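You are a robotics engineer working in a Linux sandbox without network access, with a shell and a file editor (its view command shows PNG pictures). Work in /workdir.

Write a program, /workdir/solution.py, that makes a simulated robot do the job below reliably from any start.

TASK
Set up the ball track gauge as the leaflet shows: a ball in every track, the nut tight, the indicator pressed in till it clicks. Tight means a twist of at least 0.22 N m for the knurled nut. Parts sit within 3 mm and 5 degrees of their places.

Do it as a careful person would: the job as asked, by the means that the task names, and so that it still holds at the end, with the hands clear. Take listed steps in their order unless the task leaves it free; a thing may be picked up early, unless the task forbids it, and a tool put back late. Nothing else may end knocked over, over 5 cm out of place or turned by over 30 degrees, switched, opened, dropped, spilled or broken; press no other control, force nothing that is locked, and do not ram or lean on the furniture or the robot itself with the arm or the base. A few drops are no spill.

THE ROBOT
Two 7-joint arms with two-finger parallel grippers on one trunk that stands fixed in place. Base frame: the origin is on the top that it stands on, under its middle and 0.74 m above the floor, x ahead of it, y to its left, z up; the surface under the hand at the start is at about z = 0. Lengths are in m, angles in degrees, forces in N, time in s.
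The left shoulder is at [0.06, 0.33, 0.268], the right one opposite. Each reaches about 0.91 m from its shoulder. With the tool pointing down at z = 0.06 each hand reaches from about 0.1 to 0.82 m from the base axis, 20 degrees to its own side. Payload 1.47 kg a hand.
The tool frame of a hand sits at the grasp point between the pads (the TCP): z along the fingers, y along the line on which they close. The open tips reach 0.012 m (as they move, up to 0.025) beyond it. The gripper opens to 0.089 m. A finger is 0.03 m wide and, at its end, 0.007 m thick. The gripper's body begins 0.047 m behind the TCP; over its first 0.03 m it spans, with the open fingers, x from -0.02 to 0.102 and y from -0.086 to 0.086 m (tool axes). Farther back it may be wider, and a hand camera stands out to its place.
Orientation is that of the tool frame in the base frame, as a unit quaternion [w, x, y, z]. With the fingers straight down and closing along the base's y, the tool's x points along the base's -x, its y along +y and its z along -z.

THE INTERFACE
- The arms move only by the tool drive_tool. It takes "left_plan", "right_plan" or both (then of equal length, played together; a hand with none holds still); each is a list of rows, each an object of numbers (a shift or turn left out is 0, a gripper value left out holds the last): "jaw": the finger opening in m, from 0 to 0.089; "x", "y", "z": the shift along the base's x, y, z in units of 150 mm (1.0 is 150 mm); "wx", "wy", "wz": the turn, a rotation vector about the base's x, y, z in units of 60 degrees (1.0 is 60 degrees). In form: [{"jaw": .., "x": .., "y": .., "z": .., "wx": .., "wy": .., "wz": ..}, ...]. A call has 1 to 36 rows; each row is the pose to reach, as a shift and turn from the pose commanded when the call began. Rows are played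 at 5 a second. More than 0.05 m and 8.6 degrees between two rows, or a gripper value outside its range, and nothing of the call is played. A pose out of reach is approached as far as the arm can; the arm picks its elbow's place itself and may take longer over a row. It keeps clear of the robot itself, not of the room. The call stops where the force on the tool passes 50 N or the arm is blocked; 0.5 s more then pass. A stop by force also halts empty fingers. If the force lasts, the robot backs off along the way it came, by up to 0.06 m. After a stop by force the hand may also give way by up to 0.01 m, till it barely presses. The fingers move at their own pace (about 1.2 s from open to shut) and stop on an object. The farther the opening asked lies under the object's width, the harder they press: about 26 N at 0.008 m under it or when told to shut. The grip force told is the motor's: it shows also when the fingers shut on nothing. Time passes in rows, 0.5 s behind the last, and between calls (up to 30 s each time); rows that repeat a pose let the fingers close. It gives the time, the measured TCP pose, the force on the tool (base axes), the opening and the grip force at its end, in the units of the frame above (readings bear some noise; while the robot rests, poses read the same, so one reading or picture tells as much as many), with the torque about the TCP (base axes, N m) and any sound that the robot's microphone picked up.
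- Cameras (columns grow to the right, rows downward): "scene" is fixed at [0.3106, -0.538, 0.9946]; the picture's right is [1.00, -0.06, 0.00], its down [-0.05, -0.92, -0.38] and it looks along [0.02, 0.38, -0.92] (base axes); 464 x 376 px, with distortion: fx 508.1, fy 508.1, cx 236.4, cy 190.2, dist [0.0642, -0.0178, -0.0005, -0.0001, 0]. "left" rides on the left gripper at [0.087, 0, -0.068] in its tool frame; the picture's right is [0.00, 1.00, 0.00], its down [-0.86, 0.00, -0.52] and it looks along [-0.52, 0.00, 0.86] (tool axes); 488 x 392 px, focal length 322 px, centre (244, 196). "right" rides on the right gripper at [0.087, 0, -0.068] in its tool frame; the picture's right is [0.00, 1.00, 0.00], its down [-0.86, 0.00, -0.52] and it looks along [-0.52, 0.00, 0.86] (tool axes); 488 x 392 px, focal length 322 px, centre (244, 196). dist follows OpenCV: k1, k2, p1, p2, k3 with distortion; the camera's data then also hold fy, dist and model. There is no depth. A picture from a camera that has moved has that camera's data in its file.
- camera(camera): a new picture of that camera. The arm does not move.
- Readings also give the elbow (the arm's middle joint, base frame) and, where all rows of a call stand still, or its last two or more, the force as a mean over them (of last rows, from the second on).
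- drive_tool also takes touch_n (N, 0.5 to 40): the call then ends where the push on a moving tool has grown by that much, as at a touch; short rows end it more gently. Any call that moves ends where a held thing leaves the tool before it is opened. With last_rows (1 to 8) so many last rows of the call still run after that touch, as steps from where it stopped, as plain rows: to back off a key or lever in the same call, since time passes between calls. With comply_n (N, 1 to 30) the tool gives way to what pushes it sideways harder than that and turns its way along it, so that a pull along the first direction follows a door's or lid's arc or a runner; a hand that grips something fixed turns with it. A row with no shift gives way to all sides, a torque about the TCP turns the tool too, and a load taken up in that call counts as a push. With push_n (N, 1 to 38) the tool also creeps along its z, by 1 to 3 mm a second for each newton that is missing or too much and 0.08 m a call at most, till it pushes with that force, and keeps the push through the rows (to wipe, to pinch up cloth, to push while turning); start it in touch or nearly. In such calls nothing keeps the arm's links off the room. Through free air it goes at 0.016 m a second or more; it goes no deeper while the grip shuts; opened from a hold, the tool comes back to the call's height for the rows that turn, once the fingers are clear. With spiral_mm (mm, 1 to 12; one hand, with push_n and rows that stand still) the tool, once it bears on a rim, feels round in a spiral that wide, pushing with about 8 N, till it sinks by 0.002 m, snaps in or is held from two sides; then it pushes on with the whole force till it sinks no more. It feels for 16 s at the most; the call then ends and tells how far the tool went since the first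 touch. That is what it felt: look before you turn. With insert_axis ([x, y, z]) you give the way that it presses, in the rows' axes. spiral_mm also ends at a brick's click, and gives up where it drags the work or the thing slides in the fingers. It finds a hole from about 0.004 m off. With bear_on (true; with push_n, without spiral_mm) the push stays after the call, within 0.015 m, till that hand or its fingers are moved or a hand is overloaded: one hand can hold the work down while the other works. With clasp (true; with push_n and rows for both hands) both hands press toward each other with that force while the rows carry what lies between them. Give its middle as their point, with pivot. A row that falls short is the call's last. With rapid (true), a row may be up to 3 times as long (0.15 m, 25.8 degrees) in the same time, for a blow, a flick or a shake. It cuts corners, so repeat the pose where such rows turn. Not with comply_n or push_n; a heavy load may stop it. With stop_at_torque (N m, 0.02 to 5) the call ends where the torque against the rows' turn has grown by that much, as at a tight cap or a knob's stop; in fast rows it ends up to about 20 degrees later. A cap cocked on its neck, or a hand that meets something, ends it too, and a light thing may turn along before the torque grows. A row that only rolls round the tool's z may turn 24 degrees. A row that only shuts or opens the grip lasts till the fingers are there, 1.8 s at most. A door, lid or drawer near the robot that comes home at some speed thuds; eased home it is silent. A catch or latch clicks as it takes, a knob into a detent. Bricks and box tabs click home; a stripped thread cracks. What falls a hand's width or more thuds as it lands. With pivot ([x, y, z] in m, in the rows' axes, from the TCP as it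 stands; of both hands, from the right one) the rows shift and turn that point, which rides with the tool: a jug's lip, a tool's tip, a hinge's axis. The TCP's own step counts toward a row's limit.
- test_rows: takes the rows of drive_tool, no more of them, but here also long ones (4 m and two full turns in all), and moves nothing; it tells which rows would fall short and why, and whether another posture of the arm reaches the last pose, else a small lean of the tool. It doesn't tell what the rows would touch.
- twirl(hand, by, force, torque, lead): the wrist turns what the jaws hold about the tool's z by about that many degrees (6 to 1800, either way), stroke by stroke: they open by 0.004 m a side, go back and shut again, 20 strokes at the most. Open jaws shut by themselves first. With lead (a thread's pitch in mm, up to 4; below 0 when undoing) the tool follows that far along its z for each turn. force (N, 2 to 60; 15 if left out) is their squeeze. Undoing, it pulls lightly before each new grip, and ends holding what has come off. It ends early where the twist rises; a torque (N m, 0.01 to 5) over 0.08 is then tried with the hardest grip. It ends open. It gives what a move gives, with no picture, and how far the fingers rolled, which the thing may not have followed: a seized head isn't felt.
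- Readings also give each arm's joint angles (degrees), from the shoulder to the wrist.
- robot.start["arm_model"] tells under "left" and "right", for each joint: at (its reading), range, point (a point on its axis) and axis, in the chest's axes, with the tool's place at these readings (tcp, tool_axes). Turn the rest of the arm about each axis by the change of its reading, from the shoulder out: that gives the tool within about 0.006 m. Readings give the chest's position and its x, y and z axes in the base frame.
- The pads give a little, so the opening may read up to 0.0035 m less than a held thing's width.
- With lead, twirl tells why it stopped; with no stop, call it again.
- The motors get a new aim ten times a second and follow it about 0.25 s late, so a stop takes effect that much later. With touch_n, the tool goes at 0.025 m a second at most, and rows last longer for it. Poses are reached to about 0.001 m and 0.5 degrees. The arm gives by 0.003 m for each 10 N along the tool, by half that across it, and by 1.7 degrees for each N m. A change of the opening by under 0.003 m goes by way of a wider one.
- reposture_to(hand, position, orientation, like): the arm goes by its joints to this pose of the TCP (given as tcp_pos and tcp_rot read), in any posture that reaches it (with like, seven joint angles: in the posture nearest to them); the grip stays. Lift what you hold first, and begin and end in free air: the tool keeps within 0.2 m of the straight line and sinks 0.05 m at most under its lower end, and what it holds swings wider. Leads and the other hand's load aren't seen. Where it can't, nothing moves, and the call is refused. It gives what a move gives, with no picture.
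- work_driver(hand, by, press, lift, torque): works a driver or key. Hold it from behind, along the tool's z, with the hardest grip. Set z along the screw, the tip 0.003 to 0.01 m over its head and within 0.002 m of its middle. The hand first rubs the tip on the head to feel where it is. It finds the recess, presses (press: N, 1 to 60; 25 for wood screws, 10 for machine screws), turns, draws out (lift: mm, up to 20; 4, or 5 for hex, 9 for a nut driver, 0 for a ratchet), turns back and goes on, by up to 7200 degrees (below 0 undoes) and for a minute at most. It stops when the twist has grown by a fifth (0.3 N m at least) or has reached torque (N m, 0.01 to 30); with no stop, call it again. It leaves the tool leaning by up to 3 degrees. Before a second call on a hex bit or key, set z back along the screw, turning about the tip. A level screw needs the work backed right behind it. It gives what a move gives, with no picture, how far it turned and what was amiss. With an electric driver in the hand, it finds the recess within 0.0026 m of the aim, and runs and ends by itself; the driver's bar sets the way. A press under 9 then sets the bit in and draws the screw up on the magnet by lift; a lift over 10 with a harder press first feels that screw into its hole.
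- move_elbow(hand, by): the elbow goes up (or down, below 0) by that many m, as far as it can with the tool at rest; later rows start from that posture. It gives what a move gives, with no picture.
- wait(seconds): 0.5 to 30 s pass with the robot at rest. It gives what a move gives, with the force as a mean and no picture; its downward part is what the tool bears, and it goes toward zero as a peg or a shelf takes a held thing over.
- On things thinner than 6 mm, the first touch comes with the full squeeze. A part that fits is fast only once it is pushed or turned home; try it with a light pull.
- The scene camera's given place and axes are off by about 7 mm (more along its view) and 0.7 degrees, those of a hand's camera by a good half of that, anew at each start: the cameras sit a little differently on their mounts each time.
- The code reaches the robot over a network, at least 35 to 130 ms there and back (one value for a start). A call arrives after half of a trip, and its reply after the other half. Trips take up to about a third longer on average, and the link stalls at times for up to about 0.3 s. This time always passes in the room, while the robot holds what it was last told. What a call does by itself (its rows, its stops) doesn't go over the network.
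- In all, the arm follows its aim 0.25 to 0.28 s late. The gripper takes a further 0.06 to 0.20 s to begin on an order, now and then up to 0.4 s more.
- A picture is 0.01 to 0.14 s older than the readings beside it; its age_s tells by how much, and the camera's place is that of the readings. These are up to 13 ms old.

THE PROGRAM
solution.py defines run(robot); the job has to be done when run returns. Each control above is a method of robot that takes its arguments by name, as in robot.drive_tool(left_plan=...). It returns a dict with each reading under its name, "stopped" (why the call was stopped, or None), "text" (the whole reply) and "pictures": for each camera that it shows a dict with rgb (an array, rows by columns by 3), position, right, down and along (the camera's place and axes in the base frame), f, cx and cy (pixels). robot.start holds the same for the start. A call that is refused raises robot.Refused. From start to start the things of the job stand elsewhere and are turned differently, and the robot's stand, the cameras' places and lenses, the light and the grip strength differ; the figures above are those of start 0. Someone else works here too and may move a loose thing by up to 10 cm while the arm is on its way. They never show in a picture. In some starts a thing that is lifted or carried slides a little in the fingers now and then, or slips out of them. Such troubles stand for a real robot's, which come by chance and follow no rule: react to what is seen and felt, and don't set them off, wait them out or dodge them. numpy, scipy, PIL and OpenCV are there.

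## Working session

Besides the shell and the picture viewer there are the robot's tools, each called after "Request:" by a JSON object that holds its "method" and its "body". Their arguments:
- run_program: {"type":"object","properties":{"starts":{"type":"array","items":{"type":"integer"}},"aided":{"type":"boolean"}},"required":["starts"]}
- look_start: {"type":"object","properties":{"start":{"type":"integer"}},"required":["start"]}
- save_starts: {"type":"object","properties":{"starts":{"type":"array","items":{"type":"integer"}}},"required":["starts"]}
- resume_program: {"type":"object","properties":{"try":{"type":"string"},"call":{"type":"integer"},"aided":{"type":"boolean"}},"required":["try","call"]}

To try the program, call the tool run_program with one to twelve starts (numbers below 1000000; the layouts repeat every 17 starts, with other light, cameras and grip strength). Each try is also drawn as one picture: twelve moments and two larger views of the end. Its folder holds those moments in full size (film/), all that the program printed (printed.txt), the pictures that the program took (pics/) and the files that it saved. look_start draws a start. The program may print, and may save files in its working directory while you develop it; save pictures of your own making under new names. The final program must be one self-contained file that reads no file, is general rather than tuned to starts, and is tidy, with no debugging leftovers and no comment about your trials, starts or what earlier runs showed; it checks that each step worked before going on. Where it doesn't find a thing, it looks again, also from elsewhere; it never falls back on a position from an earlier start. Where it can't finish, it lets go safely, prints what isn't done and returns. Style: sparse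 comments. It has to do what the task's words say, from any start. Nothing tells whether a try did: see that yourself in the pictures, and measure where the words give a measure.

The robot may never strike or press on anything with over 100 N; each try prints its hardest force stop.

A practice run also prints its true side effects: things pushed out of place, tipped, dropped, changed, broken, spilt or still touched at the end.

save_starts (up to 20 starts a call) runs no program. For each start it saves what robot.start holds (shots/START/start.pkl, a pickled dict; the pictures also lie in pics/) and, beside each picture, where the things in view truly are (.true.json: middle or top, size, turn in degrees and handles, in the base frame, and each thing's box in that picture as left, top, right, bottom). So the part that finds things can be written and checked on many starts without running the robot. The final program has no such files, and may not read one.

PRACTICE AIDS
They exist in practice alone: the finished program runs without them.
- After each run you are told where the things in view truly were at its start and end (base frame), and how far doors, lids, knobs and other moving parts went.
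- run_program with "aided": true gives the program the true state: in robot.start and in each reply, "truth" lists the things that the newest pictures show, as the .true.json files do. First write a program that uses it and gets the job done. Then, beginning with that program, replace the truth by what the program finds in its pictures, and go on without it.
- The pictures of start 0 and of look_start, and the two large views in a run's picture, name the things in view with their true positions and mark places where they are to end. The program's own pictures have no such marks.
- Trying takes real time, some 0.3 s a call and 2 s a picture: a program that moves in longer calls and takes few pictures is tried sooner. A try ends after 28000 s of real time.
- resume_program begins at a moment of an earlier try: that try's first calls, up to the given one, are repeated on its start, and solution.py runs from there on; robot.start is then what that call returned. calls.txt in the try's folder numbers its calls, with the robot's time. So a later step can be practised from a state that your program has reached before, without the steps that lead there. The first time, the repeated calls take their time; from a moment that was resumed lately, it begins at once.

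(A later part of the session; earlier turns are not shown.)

```bash
cd /workdir; cat dev/vision.py; cat dev/things.py
```

```text
def loop(size, z, count=16, phase=0.0):
    """Points round a level circle (size is a radius) or rectangle (two half sizes)."""
    angles = (np.arange(count) + 0.5 + phase) * 2 * np.pi / count
    unit = np.c_[np.cos(angles), np.sin(angles)]
    if np.ndim(size):
        unit /= np.abs(unit).max(1, keepdims=True)
    return np.c_[unit * size, np.full(count, z)]


def finger_sections(opening, side):
    """Cross-sections of a finger in the tool frame, from the tip to the knuckle."""
    steps = ((0.0, 0.0075), (0.012, 0.012), (0.040, 0.020), (0.055, 0.045), (0.075, 0.060))
    return np.array([[[x, side * (opening / 2 + y), tip_reach(opening) - up]
                      for x in (-0.015, 0.0, 0.015) for y in (0.0, thick)] for up, thick in steps])


class Solid(NamedTuple):
    """An upright cylinder (size is its radius) or box (two half sizes)."""
    size: object
    low: float
    high: float
    at: tuple = (0.0, 0.0, 0.0)

    def gap(self, points):
        x, y, z = np.moveaxis(points - self.at, -1, 0)
        sides = [np.abs(x) - self.size[0], np.abs(y) - self.size[1]] if np.ndim(self.size) else [np.hypot(x, y) - self.size]
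        out = np.array(sides + [np.maximum(self.low - z, z - self.high)])
        return np.linalg.norm(np.maximum(out, 0), axis=0) + np.minimum(out.max(0), 0)

    def outline(self, eye):
        """Pairs of neighbouring points along its rims and upright edges."""
        count, eye = 8 * int(np.clip(np.max(self.size) / 0.002, 2, 12)), eye - self.at
        pairs = [np.stack([loop(self.size, z, count), loop(self.size, z, count, 0.01)], 1) for z in {self.low, self.high}]
        if np.ndim(self.size):
            corners = loop(self.size, 0.0, 4)
        else:
            half = np.degrees(np.arccos(self.size / max(norm(eye[:2]), self.size)))
            corners = [self.size * spoke(bearing(eye) + side * half) for side in (-1, 1)]
        pairs += [[[c + UP * z, c + UP * (z + 1e-4)]] for c in corners for z in np.arange(self.low + 0.001, self.high, 0.002)]
        return np.concatenate(pairs) + self.at


class Thing:
    """Solids with a pose. The colour named by cue sets the inner points off from the outer ones; level is its z at rest."""

    def __init__(self, name, solids, cue=None, inner=None, outer=None, yaws=(0,), tilt=0.0, level=0.0):
        self.name, self.solids, self.cue, self.inner, self.outer = name, [Solid(*s) for s in solids], cue, inner, outer
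        self.yaws, self.rest, self.level = yaws, turn([tilt, 0.0, 0.0]), level
        self.pos, self.R = None, self.rest
        self.top = max(solid.high for solid in self.solids)

    def world(self, points):
        return self.pos + points @ self.R.T

    def gap(self, points):
        """Signed distance of points from the thing."""
        local = (points - self.pos) @ self.R
        return np.min([solid.gap(local) for solid in self.solids], 0)

    def outline(self, eye):
        """The pairs of points on the edges that show from eye, in the thing's frame."""
        pairs = np.concatenate([solid.outline((eye - self.pos) @ self.R) for solid in self.solids])
        points = self.world(pairs[:, 0])
        ways = (eye - points) / np.linalg.norm(eye - points, axis=1, keepdims=True)
        rays = points[:, None] + ways[:, None] * np.geomspace(0.0005, 0.09, 22)[:, None]
        return pairs[self.gap(rays).min(1) > -1e-4]


class Sight:
    """What is learnt about the hand camera: its shift and turn on the mount, and the table's colour in it."""

    def __init__(self):
        self.offset, self.slack, self.tint = np.zeros(6), 20, np.zeros(3)

    def learn_tint(self, views):
        pixels = np.concatenate([view.rgb[::4, ::4][view.clear[::4, ::4] > 0] for view in views])
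        logs = np.log(pixels[(pixels.max(1) < 250) & (pixels.min(1) > 40)] + 8)
        self.tint = np.median(logs - logs.mean(1, keepdims=True), 0)


class View:
    """One picture of the hand camera, with the fingers masked out."""

    def __init__(self, picture, sight, opening):
        self.sight, self.f, self.centre = sight, picture["f"], np.array([picture["cx"], picture["cy"]]) - 0.5
        self.given_at = np.array(picture["position"], float)
        self.given_axes = Rotation.from_matrix(np.array([picture[k] for k in ("right", "down", "along")]).T).as_matrix()
        self.tool_R = self.given_axes @ CAMERA_AXES.T
        self.tool_p = self.given_at - self.tool_R @ CAMERA_AT
        self.rgb = cv2.GaussianBlur(np.asarray(picture["rgb"], np.float32), (0, 0), 0.7)
        self.clear, self.cues, self.slopes = np.ones(self.rgb.shape[:2], np.uint8), {}, None
        for side in (-1, 1):
            sections = self.tool_p + finger_sections(opening, side) @ self.tool_R.T
            for pair in zip(sections, sections[1:]):
                self.hide(np.concatenate(pair), sight.slack)

    @property
    def eye(self):
        return self.given_at + self.given_axes @ self.sight.offset[:3]

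    def depth(self, points):
        return (points - self.eye) @ self.given_axes[:, 2]

    def project(self, points, offset=None):
        offset = self.sight.offset if offset is None else offset
        local = ((points - self.given_at) @ self.given_axes - offset[:3]) @ turn(offset[3:])
        return local[..., :2] / np.maximum(local[..., 2:], 1e-3) * self.f + self.centre

    def hide(self, points, margin):
        points = points[self.depth(points) > 0.02]
        if len(points) > 2:
            hull = cv2.convexHull(self.project(points).round().astype(np.int32))
            cv2.fillPoly(self.clear, [hull], 0)
            cv2.polylines(self.clear, [hull], True, 0, 2 * margin)

    def pixels(self, uv):
        """Nearest rows and columns, and whether they show the scene."""
        limit = np.array(self.clear.shape[::-1]) - 1
        u, v = np.moveaxis(np.clip(uv + 0.5, 0, limit).astype(np.intp), -1, 0)
        return (v, u), (self.clear[v, u] > 0) & (u > 0) & (v > 0) & (u < limit[0]) & (v < limit[1])

    def sample(self, cue, points):
        """A colour's strength where the points show, NaN where they don't."""
        if not self.cues:
            r, g, b = np.moveaxis(np.log(cv2.GaussianBlur(self.rgb, (0, 0), 0.8) + 8) - self.sight.tint, -1, 0)
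            shades = {"gold": (g - b - 0.1) / 0.2, "red": (r - g + np.minimum(b - g, 0) - 0.06) / 0.2,
                      "blue": (b - r - 0.3) / 0.2, "grey": (b - r - 0.02) / 0.06}
            self.cues = {name: np.clip(shade, 0, 1) for name, shade in shades.items()}
            self.cues.update(light=(r + g + b) / 1.2, dark=-(r + g + b) / 1.2)
        index, shown = self.pixels(self.project(points))
        return np.where(shown, self.cues[cue][index], np.nan)

    def normals(self, pairs):
        along = self.project(pairs[:, 1]) - self.project(pairs[:, 0])
        return along[:, ::-1] * [1, -1] / (np.linalg.norm(along, axis=1, keepdims=True) + 1e-12)

    def edge_strength(self, pairs, shifts):
        """How strong an edge runs along each pair of points after each shift, NaN where it doesn't show."""
        if self.slopes is None:
            logs = np.log(cv2.GaussianBlur(self.rgb, (0, 0), 1.0) + 25)
            self.slopes = np.stack(np.gradient(logs, axis=(1, 0)), -1)
        index, shown = self.pixels(self.project(pairs[:, 0] + shifts[:, None]))
        slopes, normal = self.slopes[index], self.normals(pairs)[:, None]
        across = np.linalg.norm((slopes * normal).sum(-1), axis=-1)
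        along = np.linalg.norm((slopes * normal[..., ::-1] * [1, -1]).sum(-1), axis=-1)
        return np.where(shown, np.tanh(np.maximum(across - 1.5 * along, 0) / 0.07), np.nan)

    def edges(self, pairs, reach):
        """For each pair of points: the normal in the picture, the nearest strong edge along it, and its weight."""
        uv, normal = self.project(pairs[:, 0]), self.normals(pairs)
        steps = np.arange(-reach - 1.5, reach + 1.6, 0.5)
        line = uv[:, None] + normal[:, None] * steps[:, None]
        colour = np.stack([map_coordinates(self.rgb[..., k], line.T[::-1], order=1).T for k in range(3)], -1)
        slope = np.linalg.norm(colour[:, 4:] - colour[:, :-4], axis=-1)
        before, here, after = slope[:, :-2], slope[:, 1:-1], slope[:, 2:]
        merit = np.sqrt(here) * (here >= np.maximum(before, after)) * np.exp(-0.5 * (steps[3:-3] / reach) ** 2)
        best = (np.arange(len(uv)), merit.argmax(1))
        shift = steps[3:-3][best[1]] + 0.25 * (after - before)[best] / np.maximum((2 * here - before - after)[best], 1e-3)
        weight = np.clip(here[best] / (colour.mean((1, 2)) + 30) / 0.15 - 0.4, 0, 1) * (merit[best] > 0)
        shown = self.pixels(line[:, [2, -3]])[1].all(1)
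        return shown, normal, uv + normal * np.clip(shift, -reach, reach)[:, None], weight


def grid(centre, half, step):
    offsets = np.mgrid[-half:half + 1e-9:step, -half:half + 1e-9:step].reshape(2, -1).T
    return centre + np.c_[offsets, np.zeros(len(offsets))]


def search(thing, views, places, turns):
    """Puts the thing where its colour stands out best from its surroundings; gives that contrast, 1 at most."""
    best = -1.0
    for R in turns:
        total, count = 0.0, 0.3 * len(thing.inner)
        for view in views:
            inner, outer = (view.sample(thing.cue, places[:, None] + ring @ R.T) for ring in (thing.inner, thing.outer))
            contrast = np.clip(inner - outer, -1, 1)
            total, count = total + np.nansum(contrast, 1), count + np.isfinite(contrast).sum(1)
        score = total / count
        if score.max() > best:
            best, near = score.max(), np.linalg.norm(places - places[score.argmax()], axis=1) < 0.015
            thing.pos, thing.R = places[near & (score >= best - 0.03)].mean(0), R
    return best


def align(thing, views, shifts):
    """Shifts the thing to where its outline meets the most edges; gives their mean strength."""
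    strength = np.hstack([view.edge_strength(thing.world(thing.outline(view.eye)), shifts) for view in views])
    score = np.nansum(strength, 1) / (np.isfinite(strength).sum(1) + 0.1 * strength.shape[1] + 1)
    thing.pos = thing.pos + shifts[score.argmax()]
    return float(score.max())


def fit(thing, views, spread, axes=np.eye(3), camera_spread=(0.0,) * 6, reaches=(4, 2.5, 2)):
    """Lays the thing's outline on the edges in the views; gives the share of it that lies on edges.

    spread is how far it may shift along and turn about the given axes, camera_spread the same for the camera's mount.
    """
    sight, pos, R, middle = views[0].sight, thing.pos, thing.R, UP * thing.top / 2
    scale, offset = np.r_[spread, camera_spread], sight.offset
    free = np.eye(12)[scale > 0] * scale

    def state(x):
        change = x @ free
        turned = turn(axes @ change[3:6]) @ R
        return pos + axes @ change[:3] + (R - turned) @ middle, turned, offset + change[6:]

    def misses(x):
        p, turned, mount = state(x)
        return np.concatenate([((view.project(p + points @ turned.T, mount) - edge) * normal).sum(1)
                               for view, points, normal, edge in found])

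    x = np.zeros(len(free))
    for reach in reaches:
        found, weights = [], []
        for view in views:
            pairs = thing.outline(view.eye)
            shown, normal, edge, weight = view.edges(thing.world(pairs), reach)
            found.append((view, pairs[shown, 0], normal[shown], edge[shown]))
            weights.append(weight[shown])
        weights = np.concatenate(weights)
        if len(weights) < 10:
            return 0.0
        for _ in range(4):
            miss = misses(x)
            slopes = np.array([misses(x + 1e-3 * unit) - miss for unit in np.eye(len(x))]) / 1e-3
            pulls = slopes * weights / (1 + (miss / (0.3 * reach)) ** 2)
            x = x - np.linalg.solve(pulls @ slopes.T + np.eye(len(x)), pulls @ miss + x)
        thing.pos, thing.R, sight.offset = state(x)
    return float(np.mean(weights * (np.abs(misses(x)) < 1.2)))


TRACKS = (69, 111, 189, 231, 309, 351)
TRACK_RADIUS, RING_TOP, POST_TOP = 0.028, 0.044, 0.0875
PEDESTALS = [(x, y, 0.0) for x in (-0.042, 0.0, 0.042) for y in (-0.021, 0.021)]
BALL_RADIUS, BALL_LEVEL = 0.007, 0.0183


class Part(Thing):
    """A thing to pick up: its width, the height of the finger tips on it, and the height of its foot once in place."""

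    def __init__(self, name, width, tips, seat, *shape, **more):
        super().__init__(name, *shape, **more)
        self.width, self.tips, self.seat, self.opening = width, tips, seat, width + 0.022


class Ball(Part):
    def __init__(self, pedestal):
        super().__init__("ball", 2 * BALL_RADIUS, 0.002, 0.033, [(BALL_RADIUS, 0.0, 2 * BALL_RADIUS)])
        self.opening, self.pedestal = 0.030, pedestal

    def disc(self, eye, radius, count=32, phase=0.0):
        """A circle round the ball's middle, square to the line of sight, in the ball's frame."""
        way = (eye - self.pos) @ self.R - UP * BALL_RADIUS
        return UP * BALL_RADIUS + loop(radius, 0.0, count, phase) @ turn(swing(UP, way / norm(way))).T

    def outline(self, eye):
        return np.stack([self.disc(eye, BALL_RADIUS), self.disc(eye, BALL_RADIUS, phase=0.01)], 1)


class Bench:
    """The things on the table, sized as their edges show in pictures."""

    def __init__(self):
        self.gauge = Thing("gauge", [((0.0648, 0.0548), 0.0003, 0.0169), (0.0397, 0.0169, 0.0435), (0.0062, 0.0169, 0.086)],
                           "dark", loop((0.056, 0.047), 0.016, 24), loop((0.078, 0.068), 0.008, 24), yaws=range(0, 180, 12))
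        self.leaflet = Thing("leaflet", [((0.21, 0.158), -0.002, 0.0)], "grey", loop((0.195, 0.143), 0.0, 40),
                             loop((0.225, 0.173), 0.0, 40), yaws=range(0, 360, 5), tilt=57.0, level=0.1325)
        self.stand = Thing("ball stand", [((0.065, 0.0433), 0.0003, 0.0119)] + [(0.007, 0.0119, 0.0183, at) for at in PEDESTALS],
                           "blue", loop((0.059, 0.037), 0.008, 24), loop((0.076, 0.054), 0.005, 24), yaws=range(0, 180, 12))
        self.cone = Part("cone", 0.022, 0.032, 0.018,
                         [(0.0281, 0.0003, 0.0133), (0.0208, 0.0133, 0.0266), (0.011, 0.0266, 0.0434), (0.0064, 0.0434, 0.0434)],
                         "gold", loop(0.018, 0.018), loop(0.044, 0.012))
        self.cover = Part("cover", 0.034, 0.007, 0.0475, [(0.0309, 0.0005, 0.0046), (0.0168, 0.0046, 0.0198), (0.0114, 0.0206, 0.0206)],
                          "red", loop(0.0145, 0.013), loop(0.029, 0.010))
        self.nut = Part("nut", 0.0335, 0.004, 0.069, [(0.0163, 0.0037, 0.0156), (0.0064, 0.0156, 0.0156)],
                        "dark", loop(0.012, 0.012), loop(0.026, 0.009))
        self.indicator = Part("indicator", 0.0406, 0.016, 0.0765,
                              [(0.002, 0.0, 0.0171), (0.0202, 0.0171, 0.027), (0.0203, 0.027, 0.0311), (0.0181, 0.033, 0.033)],
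                              "light", loop(0.013, 0.033), loop(0.024, 0.030), level=0.014)
        self.balls = [Ball(np.add(at, UP * BALL_LEVEL)) for at in PEDESTALS]
        self.block = Thing("indicator stand", [(0.040, 0.0, 0.016), (0.012, 0.016, 0.026)])
        self.ears = Thing("gauge's ears", [((0.089, 0.012), 0.0, 0.009)])
        self.mast = Thing("mast", [(0.050, 0.0, 0.10)])
        self.mast.pos = np.zeros(3)

    def things(self, but=()):
        return [thing for thing in (self.gauge, self.leaflet, self.stand, self.cone, self.cover, self.nut, self.indicator,
                                    self.block, self.ears, self.mast, *self.balls) if thing.pos is not None and thing not in but]

    def company(self, thing):
        """The thing and what shares its place."""
        return (thing, *self.balls) + {self.indicator: (self.block,), self.gauge: (self.ears,)}.get(thing, ())

    def gap(self, points, but=()):
        return np.min([thing.gap(points) for thing in self.things(but)], 0)

    def track(self, angle, radius=TRACK_RADIUS, z=0.033):
        return self.gauge.world(radius * spoke(angle) + z * UP)
```

```bash
cd /workdir; cat dev/task.py
```

```text
SWEEP = ((-10, 0.275), (32, 0.32), (62, 0.42), (-50, 0.30), (95, 0.30), (10, 0.48), (60, 0.58))


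class Setback(Trouble):
    """A step went wrong in a way that another try may mend."""


def hand_points(opening):
    """Points on the fingers, the gripper's body and the camera, in the tool frame."""
    sections = np.concatenate([finger_sections(opening, side)[:4, None] for side in (-1, 1)], 1)
    fingers = np.concatenate([a + (b - a) * t for a, b in zip(sections, sections[1:]) for t in (0, 0.33, 0.67)])
    body = [[x, y, z] for x in np.linspace(-0.02, 0.104, 9) for y in (-0.03, -0.01, 0.01, 0.03) for z in (-0.047, -0.09)]
    return np.vstack([fingers.reshape(-1, 3), body])


class Job:
    def __init__(self, robot):
        self.robot, self.arm, self.sight, self.bench = robot, Arm(robot, "right"), Sight(), Bench()
        self.held, self.hold = None, None

    # Looking

    def look(self):
        view = View(self.robot.camera(camera="right")["pictures"]["right"], self.sight, self.arm.opening)
        self.hide_leaflet([view])
        return view

    def hide_leaflet(self, views):
        leaflet = self.bench.leaflet
        for view in views if leaflet.pos is not None else ():
            view.hide(leaflet.world(loop(leaflet.solids[0][0], 0.0, 80)), 6)

    def look_at(self, target, distance, roll=180.0, pitch=-31.1):
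        self.go(*self.arm.aim_camera(target, distance, roll, pitch), rest=2)
        return self.look()

    def sweep_view(self, heading, radius):
        return self.look_at(self.arm.base + radius * spoke(heading), 0.48)

    def spot(self, thing, views, centre, half):
        """Looks for the thing within half of centre; it keeps its old pose if it isn't there."""
        old, oblong, size = (thing.pos, thing.R), len(thing.yaws) > 1, np.abs(thing.outer[:, 0]).max()
        step = min(size / 7, 0.015, half / 6)
        places = grid(at_height(centre, thing.level), half, step)
        places = places[self.bench.gap(places * [1, 1, 0] + UP * 0.004, self.bench.company(thing)) > 0.005]
        contrast = search(thing, views, places, [turn(UP * yaw) @ thing.rest for yaw in thing.yaws]) if len(places) else 0.0
        edges = 0.0
        if contrast > 0.4:
            if oblong:
                search(thing, views, grid(thing.pos, 1.5 * step, step / 3), [turn(UP * yaw) @ thing.R for yaw in range(-6, 7, 2)])
            align(thing, views, grid(np.zeros(3), 0.014, 0.001))
            edges = fit(thing, views, (0.01, 0.01, 0, 0, 0, 5 * oblong), reaches=(7, 4, 2.5, 2) if oblong else (3, 2))
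        self.note("spot", thing, contrast, edges)
        if edges < 0.25:
            thing.pos, thing.R = old
        elif thing is self.bench.indicator:
            self.bench.block.pos = at_height(thing.pos, 0.0)
        elif thing is self.bench.stand:
            self.follow_stand(old)
        return edges >= 0.25

    def follow_stand(self, old):
        stand = self.bench.stand
        if old[0] is not None and stand.R[:, 0] @ old[1][:, 0] < 0:
            stand.R = turn(UP * 180) @ stand.R
        for ball, pedestal in zip(self.bench.balls, PEDESTALS):
            if not ball.placed and ball is not self.held:
                ball.pos = stand.world(pedestal)

    def note(self, *what):
        pass

    def survey(self):
        bench, middle = self.bench, self.arm.base + 0.3 * spoke(35)
        views = [self.sweep_view(*aim) for aim in SWEEP[:3]]
        self.sight.learn_tint(views)
        for aim in SWEEP[3:] + (None,):
            if bench.leaflet.pos is None and self.spot(bench.leaflet, views, middle, 0.42):
                self.hide_leaflet(views)
            wanted = (bench.gauge, bench.stand, bench.cone, bench.cover, bench.indicator, bench.nut)
            missing = [thing.name for thing in wanted if thing.pos is None and not self.spot(thing, views, middle, 0.45)]
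            if not missing:
                return views
            if aim:
                views.append(self.sweep_view(*aim))
        raise Trouble("not found: " + ", ".join(missing))

    def measure_gauge(self, far_views):
        """Views from several sides give both the gauge's pose and the way the camera sits on its mount."""
        gauge = self.bench.gauge
        target = gauge.world(UP * 0.03)
        views = [self.look_at(target, *aim) for aim in ((0.26, 180, -12), (0.22, 105, 0), (0.22, 255, 0))]
        edges = fit(gauge, views + far_views, (0.01, 0.01, 0, 0, 0, 3), camera_spread=(0.004,) * 3 + (0.5,) * 3,
                    reaches=(16, 12, 8, 5, 3, 2, 2))
        self.note("gauge", gauge, edges, self.sight.offset)
        if edges < 0.4:
            raise Trouble("the gauge could not be measured")
        self.sight.slack = 4
        spots = np.array([[self.bench.track(angle + flip, 0.032, RING_TOP) for angle in TRACKS] for flip in (0, 180)])
        darkness = np.nanmean([view.sample("dark", spots) for view in views], (0, 2))
        self.note("flip", darkness)
        gauge.R = turn(UP * 180.0 * darkness.argmax()) @ gauge.R
        self.bench.ears.pos, self.bench.ears.R = gauge.pos, gauge.R

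    def find(self, thing):
        """Looks round the thing's last place, then over the whole table."""
        last = at_height(thing.pos, 0.0)
        if self.spot(thing, [self.look_at(last, 0.36, pitch=-10)], last, 0.16):
            return
        for aim in SWEEP:
            if self.spot(thing, [self.sweep_view(*aim)], self.arm.base + aim[1] * spoke(aim[0]), 0.36):
                return
        raise Trouble(f"the {thing.name} is nowhere to be seen")

    # Moving

    def moving_points(self, opening):
        points = hand_points(opening)
        if self.held is None:
            return points
        shell = np.concatenate([loop(size, z, 12) for size, *ends in self.held.solids for z in ends])
        return np.vstack([points, self.hold[0] + shell @ self.hold[1].T])

    def clearance(self, poses, opening, but=()):
        points = self.moving_points(opening)
        return float(self.bench.gap(np.concatenate([p + points @ R.T for p, R in poses]), (self.held, *but)).min())

    def go(self, p, R, jaw=None, rest=1):
        """Up, across and down, no higher than it takes to clear everything."""
        arm, opening = self.arm, max(self.arm.opening, jaw or 0.0)
        depth = -min((self.moving_points(opening) @ axes[2]).min() for axes in (arm.R, R))
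        for height in np.array([0.058, 0.08, 0.102, 0.125, 0.16, 0.22, 0.30]) + depth:
            up, over = (at_height(arm.p, max(arm.p[2], height)), arm.R), (at_height(p, max(p[2], height)), R)
            if self.clearance([up] + arm.path([over], 0.015, up), opening) > 0.011:
                break
        poses = arm.path([up], 0.025) + [up] if up[0][2] > arm.p[2] + 0.002 else []
        poses += arm.path([over], 0.03 if self.held else 0.04, up)
        poses += [over] + arm.path([(p, R)], 0.02, over) if over[0][2] > p[2] + 0.002 else []
        arrived = arm.play(poses + [(p, R)] * rest, jaw)
        self.check_hold()
        return arrived

    def check_hold(self):
        part = self.held
        if part is not None:
            if self.arm.opening < part.width - 0.005:
                self.held = None
                raise Setback(f"the {part.name} slipped out of the fingers")
            part.pos, part.R = self.arm.pos + self.arm.rot @ self.hold[0], self.arm.rot @ self.hold[1]

    def take_hold(self, part, p, R):
        self.held, self.hold = part, (R.T @ (part.pos - p), R.T @ part.R)

    def let_go(self, opening):
        self.held = None
        self.arm.grip(opening)

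    # Picking up

    def grasp_point(self, part, R):
        """The TCP's place for a grasp with these tool axes; leaning fingers stand higher by their low corner."""
        lift = 0.015 * abs(R[2, 0])
        if isinstance(part, Ball):
            tips = part.pos + UP * 0.007 + R[:, 2] * (0.007 - part.tips)
            tips[2] += max(0.0, 0.0015 + lift - tips[2])
        else:
            tips = part.pos + UP * (part.tips + lift) + R[:, 2] * [0.006, 0.006, 0.0]
        return tips - R[:, 2] * tip_reach(part.width)

    def choose_grasp(self, part):
        """The most upright tool axes that the arm reaches with room round the hand."""
        arm, options = self.arm, []
        for lean in (0, 10, 15, 20, 25)[norm((part.pos - arm.base)[:2]) < 0.17:]:
            for roll in range(60, 301, 15) if lean == 0 else range(135, 226, 15):
                R = upright(arm.heading(part.pos) + roll, lean)
                p = self.grasp_point(part, R)
                room = min(self.clearance([(p, R)], opening, (part,)) for opening in (part.opening, part.width))
                if room > 0.001:
                    options.append((lean / 10 + abs(roll - 180) / 90 + 300 * max(0.0, 0.010 - room), p, R))
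        for _, p, R in sorted(options, key=lambda option: option[0])[:40]:
            inward = 0.004 * spoke(arm.heading(p) + 180)
            if arm.reaches([(p + UP * 0.08, R), (p + inward, R)]):
                return R
        raise Trouble(f"the {part.name} lies where the hand can't get at it")

    def sees(self, part, half):
        thing = self.bench.stand if isinstance(part, Ball) else part
        return self.spot(thing, [self.look()], thing.pos, half)

    def pick(self, part):
        arm = self.arm
        R, expected = self.choose_grasp(part), part.pos
        p = self.grasp_point(part, R)
        self.go(at_height(p, 0.092), R, part.opening, rest=2)
        if not self.sees(part, 0.04):
            self.find(self.bench.stand if isinstance(part, Ball) else part)
            raise Setback(f"the {part.name} has been moved")
        if norm(part.pos - expected) > 0.012:
            raise Setback(f"the {part.name} isn't quite where it was seen")
        for _ in range(3):
            p = self.grasp_point(part, R)
            poses = arm.path([(at_height(p, arm.p[2]), R), (p, R)], 0.005)
            if not arm.play(poses + [(p, R)], touch_n=4):
                raise Setback(f"the hand did not get down to the {part.name}")
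            arm.settle()
            if not self.sees(part, 0.012):
                raise Setback(f"the {part.name} isn't between the fingers")
            miss = (self.grasp_point(part, R) - arm.pos) @ R
            self.note("miss", miss * 1e3)
            if abs(miss[0]) < 0.002 and abs(miss[1]) < 0.0015:
                break
        if abs(arm.grip(0.0) - part.width) > 0.003:
            arm.grip(part.opening)
            raise Setback(f"the fingers did not close on the {part.name}")
        part.pos = part.pos - R[:, 1] * ((part.pos - arm.pos) @ R[:, 1])
        self.take_hold(part, arm.pos, arm.rot)
        arm.move(arm.p + UP * 0.02, step=0.005, rest=0)
        self.check_hold()

    def see_hold(self):
        """Measures how the held part sits in the fingers."""
        part, view = self.held, self.look()
        before = self.hold
        part.pos, part.R = view.tool_p + view.tool_R @ self.hold[0], view.tool_R @ self.hold[1]
        edges = fit(part, [view], (0.004, 0.0003, 0.004, 0, 0 if isinstance(part, Ball) else 6, 0), view.tool_R,
                    reaches=(12, 8, 5, 3, 2, 2))
        self.take_hold(part, view.tool_p, view.tool_R)
        self.note("hold", part, edges, (self.hold[0] - before[0]) * 1e3, turn_of(self.hold[1] @ before[1].T))
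        self.hold = before

    # Putting in place

    def pose_for(self, foot, yaw):
        """The tool pose that has the held part upright with its foot at this point."""
        axis = self.hold[1][:, 2]
        R = upright(yaw, np.degrees(np.arctan2(-axis[0], -axis[2])))
        return foot - R @ self.hold[0], R

    def insert(self, part, push, seat):
        arm, gauge = self.arm, self.bench.gauge
        yaw = arm.heading(gauge.pos) + 180
        self.go(*self.pose_for(gauge.world(UP * (POST_TOP + 0.014)), yaw), rest=2)
        self.see_hold()
        arm.move(*self.pose_for(gauge.world(UP * (POST_TOP + 0.006)), yaw))
        arm.settle()
        self.check_hold()
        arm.heard = ""
        arm.play([(arm.p, arm.R)] * 2, push_n=push, spiral_mm=3, insert_axis=[0, 0, -1])
        self.check_hold()
        self.note("inserted", part, (part.pos - gauge.world(UP * seat)) * 1e3, arm.heard)
        self.see_hold()
        if norm(part.pos - gauge.world(UP * seat)) > 0.004:
            raise Trouble(f"the {part.name} did not go down the post")

    def release(self, part):
        self.let_go(part.width + 0.012)
        part.placed = True
        self.arm.move(self.arm.p + UP * 0.04, step=0.01)

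    def verify(self, part):
        gauge = self.bench.gauge
        view = self.look()
        part.pos, part.R = gauge.world(UP * part.seat), np.eye(3)
        edges = fit(part, [view], (0.001, 0.001, 0.004, 0, 0, 0))
        self.note("verify", part, edges, (part.pos - gauge.world(UP * part.seat)) * 1e3)

    def mount(self, part, push):
        self.pick(part)
        self.insert(part, push, part.seat)
        self.release(part)
        self.verify(part)

    def top_view(self):
        return self.look_at(self.bench.gauge.world(UP * RING_TOP), 0.20, pitch=-12)

    def load_track(self, ball, angle):
        arm = self.arm
        self.pick(ball)
        track = self.bench.track(angle)
        heading = arm.heading(track)
        yaw = heading + 90 + (bearing(track - self.bench.gauge.pos) - heading - 90) % 180
        R = upright(yaw)
        p = at_height(track - R @ self.hold[0], 0.0505 + tip_reach(ball.width))
        self.go(p + UP * 0.025, R, rest=2)
        self.see_hold()
        if not arm.move(p, step=0.005, touch_n=3):
            raise Trouble("the hand met something over the track")
        arm.settle()
        self.check_hold()
        self.let_go(0.020)
        ball.placed, ball.pos = True, track
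        arm.move(p + UP * 0.03, step=0.01, rest=0)
        self.top_view()

    def tighten(self):
        arm, nut = self.arm, self.bench.nut
        self.pick(nut)
        self.insert(nut, 8, nut.seat + 0.004)
        self.held = None
        for _ in range(5):
            arm.take(self.robot.twirl(hand="right", by=900, force=15, torque=0.3, lead=1.0))
            arm.sync()
            self.note("twirl", arm.reply["stopped"], arm.reply.get("fingers rolled"), arm.pos * 1e3, arm.read("moment"))
            if arm.reply["stopped"]:
                break
        self.release(nut)
        self.verify(nut)

    def attempt(self, step, *arguments):
        for _ in range(6):
            try:
                return step(*arguments)
            except Setback as setback:
                print(f"{setback}; trying again")
        raise Trouble("it kept going wrong")

    def work(self):
        bench, left = self.bench, Arm(self.robot, "left")
        left.move(left.base + 0.22 * spoke(-45) + 0.64 * UP, rest=0)
        self.measure_gauge(self.survey())
        self.attempt(self.mount, bench.cone, 10)
        self.top_view()
        for ball, angle in zip(bench.balls, TRACKS):
            self.attempt(self.load_track, ball, angle)
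        self.attempt(self.mount, bench.cover, 8)
        self.attempt(self.tighten)
        self.attempt(self.mount, bench.indicator, 6)
        self.top_view()


def run(robot):
    job = Job(robot)
    try:
        job.work()
    except (Trouble, robot.Refused) as trouble:
        print(f"Not done: {trouble}")
```

```bash
cd /workdir; cat dev/debug.py; cat dev/off.py; cat dev/truth.py; cat dev/m11.py
```

```text
# ---- development only ----
import pickle, time, sys, traceback
np.set_printoptions(precision=2, suppress=True, linewidth=200)
LOG, VIEWS, STATE = [], [], {}
NAMES = {'cone': 'gauge cone', 'cover': 'ball cover', 'nut': 'knurled nut', 'indicator': 'round indicator', 'ball': 'steel ball'}


def _fmt(w):
    if isinstance(w, Thing):
        s = f"{w.name} {np.round(w.pos * 1e3, 1) if w.pos is not None else None}"
        T = STATE.get('truth') or []
        T = T['things'] if isinstance(T, dict) else T
        c = [np.array(t['centre']) for t in T if t['name'] == NAMES.get(w.name, w.name)]
        if c and w.pos is not None:
            mid = w.world(UP * w.top / 2)
            s += f" err{np.round((mid - min(c, key=lambda c: norm(c - mid))) * 1e3, 1)}"
        return s
    return f"{w:.2f}" if isinstance(w, float) else str(w)


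def _log(*what):
    LOG.append(f"{STATE.get('clock', 0):6.1f} c{STATE.get('calls', 0)} v{len(VIEWS) - 1} " + " ".join(_fmt(w) for w in what))


class _Robot:
    def __init__(self, robot):
        self._r, self.start, self.Refused = robot, robot.start, robot.Refused

    def __getattr__(self, name):
        def call(**kw):
            reply = getattr(self._r, name)(**kw)
            STATE['calls'] = STATE.get('calls', 0) + 1
            STATE['clock'] = reply.get('clock', STATE.get('clock', 0))
            if name == 'camera':
                STATE['truth'] = reply.get('truth')
                job = STATE['job']
                pic = dict(reply['pictures'][kw['camera']])
                pic['rgb'] = cv2.imencode('.png', np.asarray(pic['rgb'])[..., ::-1])[1]
                stack = [f.name for f in traceback.extract_stack()]
                VIEWS.append(dict(pic=pic, opening=job.arm.opening, truth=reply.get('truth'), offset=job.sight.offset, tint=job.sight.tint,
                                  tag='/'.join(stack[stack.index('_run') + 1 if '_run' in stack else -6:-1]), held=job.held and job.held.name, hold=job.hold,
                                  things=[(t.name, t.pos, t.R) for t in job.bench.things()], call=STATE['calls']))
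            else:
                std = ('clock', 'left_', 'right_', 'chest', 'left joints', 'right joints')
                extra = [l for l in reply['text'].split('\n') if l and not l.startswith(std)]
                if extra and (name != 'test_rows' or 'short' in reply['text']):
                    _log('  ', name, ','.join(f'{k}={v}' for k, v in kw.items() if 'plan' not in k and k not in ('insert_axis', 'hand')), ' | '.join(extra).replace('the commanded pose is now the measured one','').replace(' (1 is at the shoulder)','').replace('the right tool went since the first touch','went').replace('right hand','')[:110 if name == 'test_rows' else 200],
                         *([np.array(reply['right_tcp_pos']) * 1e3, 'F', reply['right_wrist_force'], 'w', reply['right_gripper_width']] if 'right_tcp_pos' in reply else []))
            return reply
        return call


_init, _run, _print = Job.__init__, run, print


def _new(self, robot):
    STATE['job'] = self
    _init(self, robot)


def print(*a):
    _log('PRINT', *a)
    _print(*a)


Job.__init__, Job.note = _new, lambda self, *what: _log(*what)


def run(robot):
    try:
        _run(_Robot(robot))
    except Exception:
        print(traceback.format_exc())
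    _print('cpu %.0f' % time.process_time(), 'clock', STATE.get('clock'), 'calls', STATE.get('calls'), 'views', len(VIEWS))
    open('log.txt', 'w').write('\n'.join(LOG) + '\n')
    pickle.dump(VIEWS, open('views.pkl', 'wb'))
import sys, glob, json, time; sys.path.insert(0,'/workdir/dev')
for _f in ('core','vision','things'): exec(open(f'/workdir/dev/{_f}.py').read())
from truth import truth
np.set_printoptions(precision=2,suppress=True,linewidth=200)
def load(f,sight,opening=0.0888):
    d=json.load(open(f[:-4]+'.json')); d['rgb']=cv2.imread(f)[...,::-1]
    v=View(d,sight,opening); v.raw=np.ascontiguousarray(d['rgb'][...,::-1]); v.name=f; return v
def draw(v,things,k=2,gamma=.7,mask=False):
    im=(255*(v.raw/255.)**gamma).astype(np.uint8)
    if mask: im[v.clear==0]//=2
    im=cv2.resize(im,None,fx=k,fy=k,interpolation=cv2.INTER_CUBIC)
    for t in things:
        if t.pos is None: continue
        for q in (v.project(t.world(t.outline(v.eye)[:,0]))+.5)*k-.5:
            if abs(q).max()<5000: cv2.circle(im,(int(q[0]*16),int(q[1]*16)),16,(0,255,0),-1,cv2.LINE_AA,4)
    return im
def zoom(v,t,half,size=400,gamma=.7,things=None,c=None):
    c=t.world(UP*t.top/2) if c is None else c
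    uv=v.project(c); k=size/(2*half*v.f/v.depth(c))
    M=np.array([[-k,0,size/2+k*uv[0]],[0,-k,size/2+k*uv[1]]])
    im=cv2.warpAffine((255*(v.raw/255.)**gamma).astype(np.uint8),M,(size,size),flags=cv2.INTER_CUBIC)
    for t in ([t] if things is None else things):
        for q in v.project(t.world(t.outline(v.eye)[:,0]))@M[:,:2].T+M[:,2]: cv2.circle(im,(int(q[0]*16),int(q[1]*16)),16,(0,255,0),-1,cv2.LINE_AA,4)
    return im
def tile(ims,cols,out='/workdir/view/a.png'):
    ims=list(ims)
    while len(ims)%cols: ims.append(np.zeros_like(ims[0]))
    cv2.imwrite(out,np.vstack([np.hstack(ims[i:i+cols]) for i in range(0,len(ims),cols)]))

import pickle
def rec(run):
    return pickle.load(open(glob.glob(f'/workdir/runs/{run}*/views.pkl')[0],'rb'))
def view_of(r,offset=None,slack=4):
    S=Sight(); S.offset=np.array(r['offset'] if offset is None else offset); S.tint=r['tint']; S.slack=slack
    d=dict(r['pic']); raw=cv2.imdecode(d['rgb'],1); d['rgb']=raw[...,::-1]
    v=View(d,S,r['opening']); v.raw=raw; v.rec=r; return v
def true_of(r,name):
    T=r['truth'] or []; T=T['things'] if isinstance(T,dict) else T
    name={'cone': 'gauge cone', 'cover': 'ball cover', 'nut': 'knurled nut', 'indicator': 'round indicator', 'ball': 'steel ball'}.get(name,name)
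    return [t for t in T if t['name']==name]
def label(im,text):
    im=np.ascontiguousarray(im); cv2.putText(im,text,(3,14),0,0.45,(0,255,255),1); return im
import json,glob,numpy as np
def truth(s):
    T={'balls':[]}
    for f in sorted(glob.glob(f'/workdir/shots/{s%17}/pics/*.true.json')):
        for t in json.load(open(f))['things']:
            if t['name']=='steel ball':
                if all(np.linalg.norm(np.subtract(t['centre'],b))>0.005 for b in T['balls']): T['balls'].append(t['centre'])
            else: T[{'gauge cone':'cone','ball cover':'cover','knurled nut':'nut','round indicator':'indicator','leaflet':'leaflet','ball stand':'stand','indicator stand':'istand'}[t['name']]]=(np.array(t['centre']),t['yaw'])
    return T
exec(open('/workdir/dev/off.py').read())
B=Bench()
for run in ('014_start4','014_start13','014_start1'):
    R=rec(run); ref=None; print(run)
    B.gauge.pos,B.gauge.R=R[8]['things'][0][1:]
    for i,r in enumerate(R):
        if 'top_view' in r['tag']:
            v=view_of(r); b=Ball(None); P=[]
            for a in TRACKS:
                b.pos=B.track(a); P.append(b.world(np.vstack([b.disc(v.eye,q,n) for q,n in((.0015,6),(.0035,12),(.0052,18))])))
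            def logs(P):
                idx,sh=v.pixels(v.project(P)); return np.where(sh[...,None],np.log(cv2.GaussianBlur(v.rgb,(0,0),.7)+20)[idx],np.nan)
            cur=logs(np.array(P)); base=logs(B.gauge.world(np.vstack([loop(.038,RING_TOP,48),loop(.016,.048,24),loop((.058,.048),.017,48)])))
            if ref is None: ref,b0=cur,base; continue
            d=np.linalg.norm(cur-ref-np.nanmedian(base-b0,0),axis=-1)
            print('  ',i,np.nanmedian(d,1),np.nanmean(d,1))
    e=[]
    for i,r in enumerate(R):
        if 'sees' in r['tag'] and 'load_track' in r['tag']:
            v=view_of(r); t=B.stand; t.pos,t.R=[x[1:] for x in R[18]['things'] if x[0]=='ball stand'][0]; t.pos=t.pos+[.004,-.005,0]; p0=t.pos
            a=align(t,[v],grid(np.zeros(3),.014,.001)); q=fit(t,[v],(.01,.01,0,0,0,5),reaches=(4,2.5,2))
            P=t.world(np.array(PEDESTALS)); p=P[np.linalg.norm((P-v.tool_p)[:,:2],axis=1).argmin()]
            tp=min([np.array(x['centre']) for x in true_of(r,'ball')],key=lambda c:norm((c-p)[:2]))
            e.append('%.2f/%.2f(%.1f %.1f)'%(a,q,*((p-tp)[:2]*1e3)))
    print(' '.join(e))
```

View /workdir/start0/pics/000_scene.png

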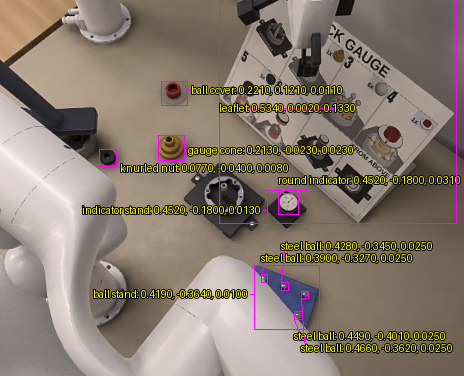

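```bash
cd /workdir; ls runs; ls runs/014_start4; cat runs/014_start4/log.txt | grep -v "head pan" | cut -c1-230 | head -150
```

```text
002_start0
003_start0
004_start0
005_start0
006_start13
007_start0
008_start0
009_start0
010_start0
011_start1
011_start2
011_start3
011_start4
011_start5
011_start6
011_start7
011_start8
011_start9
012_start0
013_start0
013_start13
013_start4
014_start1
014_start13
014_start4
calls.txt
film
film.png
log.txt
pics
printed.txt
solution.py
views.pkl
  16.1 c8 v2 spot leaflet [564.3 -16.1 132.5] err[-6.7 -5.1 -0.5] 0.72 0.95
  16.1 c8 v2 spot gauge [ 324.4 -152.1    0. ] 0.79 0.69
  16.1 c8 v2 spot ball stand [ 384.2 -341.9    0. ] 0.86 0.89
  16.1 c8 v2 spot cone [ 163.3 -216.4    0. ] err[ 1.3  2.6 -1.3] 0.88 0.74
  16.1 c8 v2 spot cover [175.6  83.3   0. ] err[ 1.6  0.3 -0.5] 0.80 0.58
  16.1 c8 v2 spot indicator [ 433.7 -220.4   14. ] err[ 0.7 -0.4 -0.5] 0.86 0.67
  16.1 c8 v2 spot nut [154.7 -78.6   0. ] err[1.7 3.4 0. ] 0.84 0.77
  57.5 c14 v5 gauge gauge [ 323.  -152.5    0. ] 0.90 [-0.    0.   -0.01  0.03  0.15  0.03]
  57.5 c14 v5 flip [-12.33  -8.69]
  62.1 c17 v6 spot cone [ 161.  -218.1    0. ] err[-1.   0.9 -1.3] 0.77 0.84
  64.8 c19 v7 spot cone [ 160.7 -218.5    0. ] err[-1.3  0.5 -1.3] 0.65 0.73
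  64.8 c19 v7 miss [-0.88 -0.06  0.08]
  72.3 c24 v8 hold cone [ 322.7 -153.5  101.8] err[-0.6  0.4 -0.5] 0.81 [-0.02  0.07 -0.63] [-0.   0.6  0. ]
  88.9 c27 v8    drive_tool push_n=10,spiral_mm=3 went: [0.0002, -0.0008, -0.0005] | stopped in row 2 (): it sank and bears again, or is held from two sides;  [ 326.7 -151.4   77.2] F [-0.6, 2.1, -2.0] w 0.02
  88.9 c27 v8 inserted cone [ 322.7 -153.9   18. ] err[ -0.1   0.2 -84.3] [-0.3  -1.39  0.04] 
  88.9 c28 v9 hold cone [ 321.7 -153.7   18.5] err[-0.9  0.5 -0.8] 0.54 [-1.45  0.14 -0.26] [-0.  -0.6  0. ]
  92.0 c31 v10 verify cone [ 322.5 -153.1   18. ] err[-0.5  0.9 -1.3] 0.72 [-0.52 -0.63 -0.04]
  97.8 c36 v12 spot ball stand [ 384.3 -344.1    0. ] err[ 0.3  0.9 -4. ] 0.68 0.94
 101.2 c38 v13 spot ball stand [ 390.4 -340.6    0. ] err[ 6.4  4.4 -4. ] 0.62 0.31
 101.2 c38 v13 miss [6.89 0.84 0.42]
 103.8 c41 v14 spot ball stand [ 389.2 -341.     0. ] err[ 5.2  4.  -4. ] 0.58 0.33
 103.8 c41 v14 miss [-0.98 -0.29  0.42]
 112.5 c46 v15 hold ball [ 347.5 -139.5   71.5] err[ 5.5  3.5 -2.5] 0.46 [0.99 0.1  2.18] [ 0. -0.  0.]
 122.7 c54 v17 spot ball stand [ 387.6 -345.3    0. ] err[ 3.6 -0.3 -4. ] 0.73 0.70
 126.7 c57 v18 spot ball stand [ 385.9 -345.    -0. ] err[ 1.9  0.  -4. ] 0.66 0.75
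 126.7 c57 v18 miss [-1.07  0.18 -0.38]
 136.3 c62 v19 hold ball [ 333.8 -125.3   74.6] err[0.8 2.7 0.6] 0.00 [ 0. -0. -0.] [ 0. -0. -0.]
 147.2 c70 v21 spot ball stand [ 384.4 -344.1    0. ] err[ 0.4  0.9 -4. ] 0.69 0.91
 150.6 c72 v22 spot ball stand [ 384.3 -343.7    0. ] err[ 0.3  1.3 -4. ] 0.69 0.87
 150.6 c72 v22 miss [ 0.17 -0.16 -1.18]
 159.0 c77 v23 hold ball [ 300.7 -134.9   73.8] err[-1.3  1.1 -2.2] 1.00 [-0.82  0.07  0.94] [0. 0. 0.]
 170.7 c85 v25 spot ball stand [ 384.  -343.3    0. ] err[ 0.   0.7 -4. ] 0.66 0.81
 174.1 c87 v26 spot ball stand [ 384.9 -343.7    0. ] err[ 0.9  0.3 -4. ] 0.70 0.79
 174.1 c87 v26 miss [ 0.8   0.83 -0.18]
 182.5 c92 v27 hold ball [ 292.8 -152.7   72.9] err[-1.1  1.3 -2.1] 0.93 [-2.11 -0.01  1.13] [-0. -0.  0.]
 193.1 c100 v29 spot ball stand [ 384.8 -343.2    0. ] err[ 0.8  0.8 -4. ] 0.64 1.00
 196.4 c102 v30 spot ball stand [ 385.2 -343.4    0. ] err[ 1.2  0.6 -4. ] 0.56 0.99
 196.4 c102 v30 miss [-0.2   0.51 -0.58]
 206.1 c107 v31 hold ball [ 320.7 -179.1   73.7] err[-0.3  1.9 -0.3] 0.00 [ 0. -0. -0.] [ 0. -0. -0.]
 217.0 c115 v33 spot ball stand [ 384.9 -343.4    0. ] err[ 0.9  0.6 -4. ] 0.66 1.00
 221.1 c118 v34 spot ball stand [ 384.5 -343.2    0. ] err[ 0.5  0.8 -4. ] 0.62 0.98
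 221.1 c118 v34 miss [-1.1  -0.21 -0.58]
 229.6 c123 v35 hold ball [ 339.9 -175.9   72.9] err[-0.1  0.1 -0.1] 0.86 [0.41 0.11 0.3 ] [ 0. -0.  0.]
 243.2 c132 v37 spot cover [174.1  84.5   0. ] err[ 0.1  1.5 -0.5] 0.77 0.59
 247.8 c135 v38 spot cover [174.3  84.9   0. ] err[ 0.3  1.9 -0.5] 0.73 0.49
 247.8 c135 v38 miss [ 0.2  -0.44  0.16]
 256.2 c140 v39 hold cover [ 321.9 -151.4  102. ] err[ 0.8  1.5 -0.5] 0.68 [-0.98 -0.01  0.31] [0.   0.91 0.  ]
 266.8 c142 v39    drive_tool push_n=8,spiral_mm=3 went: [0.0012, -0.0008, -0.0003] | stopped in row 2 (): it sank and bears again, or is held from two sides;  [ 325.2 -152.9   77.5] F [-1.3, 0.8, 0.3] w 0.03
 266.8 c142 v39 inserted cover [ 325.1 -152.9   47.4] err[  4.2   0.1 -55.1] [ 2.1  -0.41 -0.1 ] 
 266.8 c143 v40 hold cover [ 324.2 -152.2   47.8] err[0.8 1.5 0.3] 0.47 [-1.05 -0.26 -0.64] [-0.    2.54 -0.  ]
 269.8 c146 v41 verify cover [ 323.6 -152.6   47.9] err[0.6 1.4 0.4] 0.63 [ 0.54 -0.13  0.42]
 274.0 c149 v42 spot nut [152.7 -80.5   0. ] err[-0.3  1.5  0. ] 0.77 0.88
 277.9 c151 v43 spot nut [153.2 -80.3   0. ] err[0.2 1.7 0. ] 0.77 0.75
 277.9 c151 v43 miss [0.56 0.94 0.22]
 285.4 c156 v44 hold nut [ 320.9 -153.3   99.5] err[-1.2  0.7 -1.5] 0.61 [-2.27  0.07  1.49] [-0.    0.66  0.  ]
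 294.9 c158 v44    drive_tool push_n=8,spiral_mm=3 went: [0.0003, -0.0001, -0.0005] | stopped in row 2 (): it sank and bears again, or is held from two sides;  [ 323.8 -153.   102.6] F [0.5, 0.0, 0.5] w 0.03
 294.9 c158 v44 inserted nut [ 324.1 -152.5   72.8] err[  2.1   1.5 -28.2] [ 1.07  0.01 -0.2 ] 
 294.9 c159 v45 hold nut [ 323.4 -151.8   73.1] err[0.2 1.  0.1] 0.65 [-0.54  0.03 -0.28] [-0.    1.85 -0.  ]
 349.2 c160 v45    twirl by=900,force=15,torque=0.3,lead=1.0 fingers rolled: 900.0 | strokes: 6 [ 323.4 -153.3   99.9] F [0.6, -1.2, 0.4] w 0.05
 349.2 c160 v45 twirl None 900.00 [ 323.4 -153.3   99.9] [ 0.01  0.01 -0.02]
 420.9 c161 v45    twirl by=900,force=15,torque=0.3,lead=1.0 fingers rolled: 787.0 | strokes: 7 | stopped: the twist at the wrist rose to the torque asked for [ 323.3 -153.6   96.7] F [-0.1, 0.0, 0.4] w 0.05
 420.9 c161 v45 twirl the twist at the wrist rose to the torque asked for 787.00 [ 323.3 -153.6   96.7] [0.03 0.02 0.  ]
 423.8 c164 v46 verify nut [ 322.5 -152.4   67.3] err[-0.5  0.6 -1.7] 0.80 [-0.56  0.06 -1.71]
 426.3 c167 v47 spot indicator [ 433.7 -219.2   14. ] err[ 0.7  0.8 -0.5] 0.75 0.75
 430.1 c170 v48 spot indicator [ 434.2 -219.    14. ] err[ 1.2  1.  -0.5] 0.61 0.53
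 430.1 c170 v48 miss [ 0.42 -0.01  0.18]
 437.7 c175 v49 hold indicator [ 322.1 -152.6  101.2] err[-0.6  0.9 -1.3] 0.70 [-0.95  0.22  0.79] [-0.    3.51  0.  ]
 442.5 c177 v49    drive_tool push_n=6,spiral_mm=3 went: [0.0005, -0.0004, -0.0008] | heard: snap | stopped in row 2 (): it sank and bears again, or is held from two sides;  [ 323.9 -153.1  117.8] F [1.2, 0.0, 0.0] w 0.04
 442.5 c177 v49 inserted indicator [ 324.1 -152.6   75.8] err[  2.2   1.3 -26.7] [ 1.04 -0.11 -0.7 ] heard: snap
 442.5 c178 v50 hold indicator [ 321.2 -153.4   73.6] err[-1.7 -0.5 -2.9] 0.84 [-3.27  0.11  2.13] [-0.    0.08  0.  ]
 445.6 c181 v51 verify indicator [ 322.  -153.2   73.4] err[-1.  -0.2 -3.1] 0.89 [-1.08 -0.75 -3.14]
```

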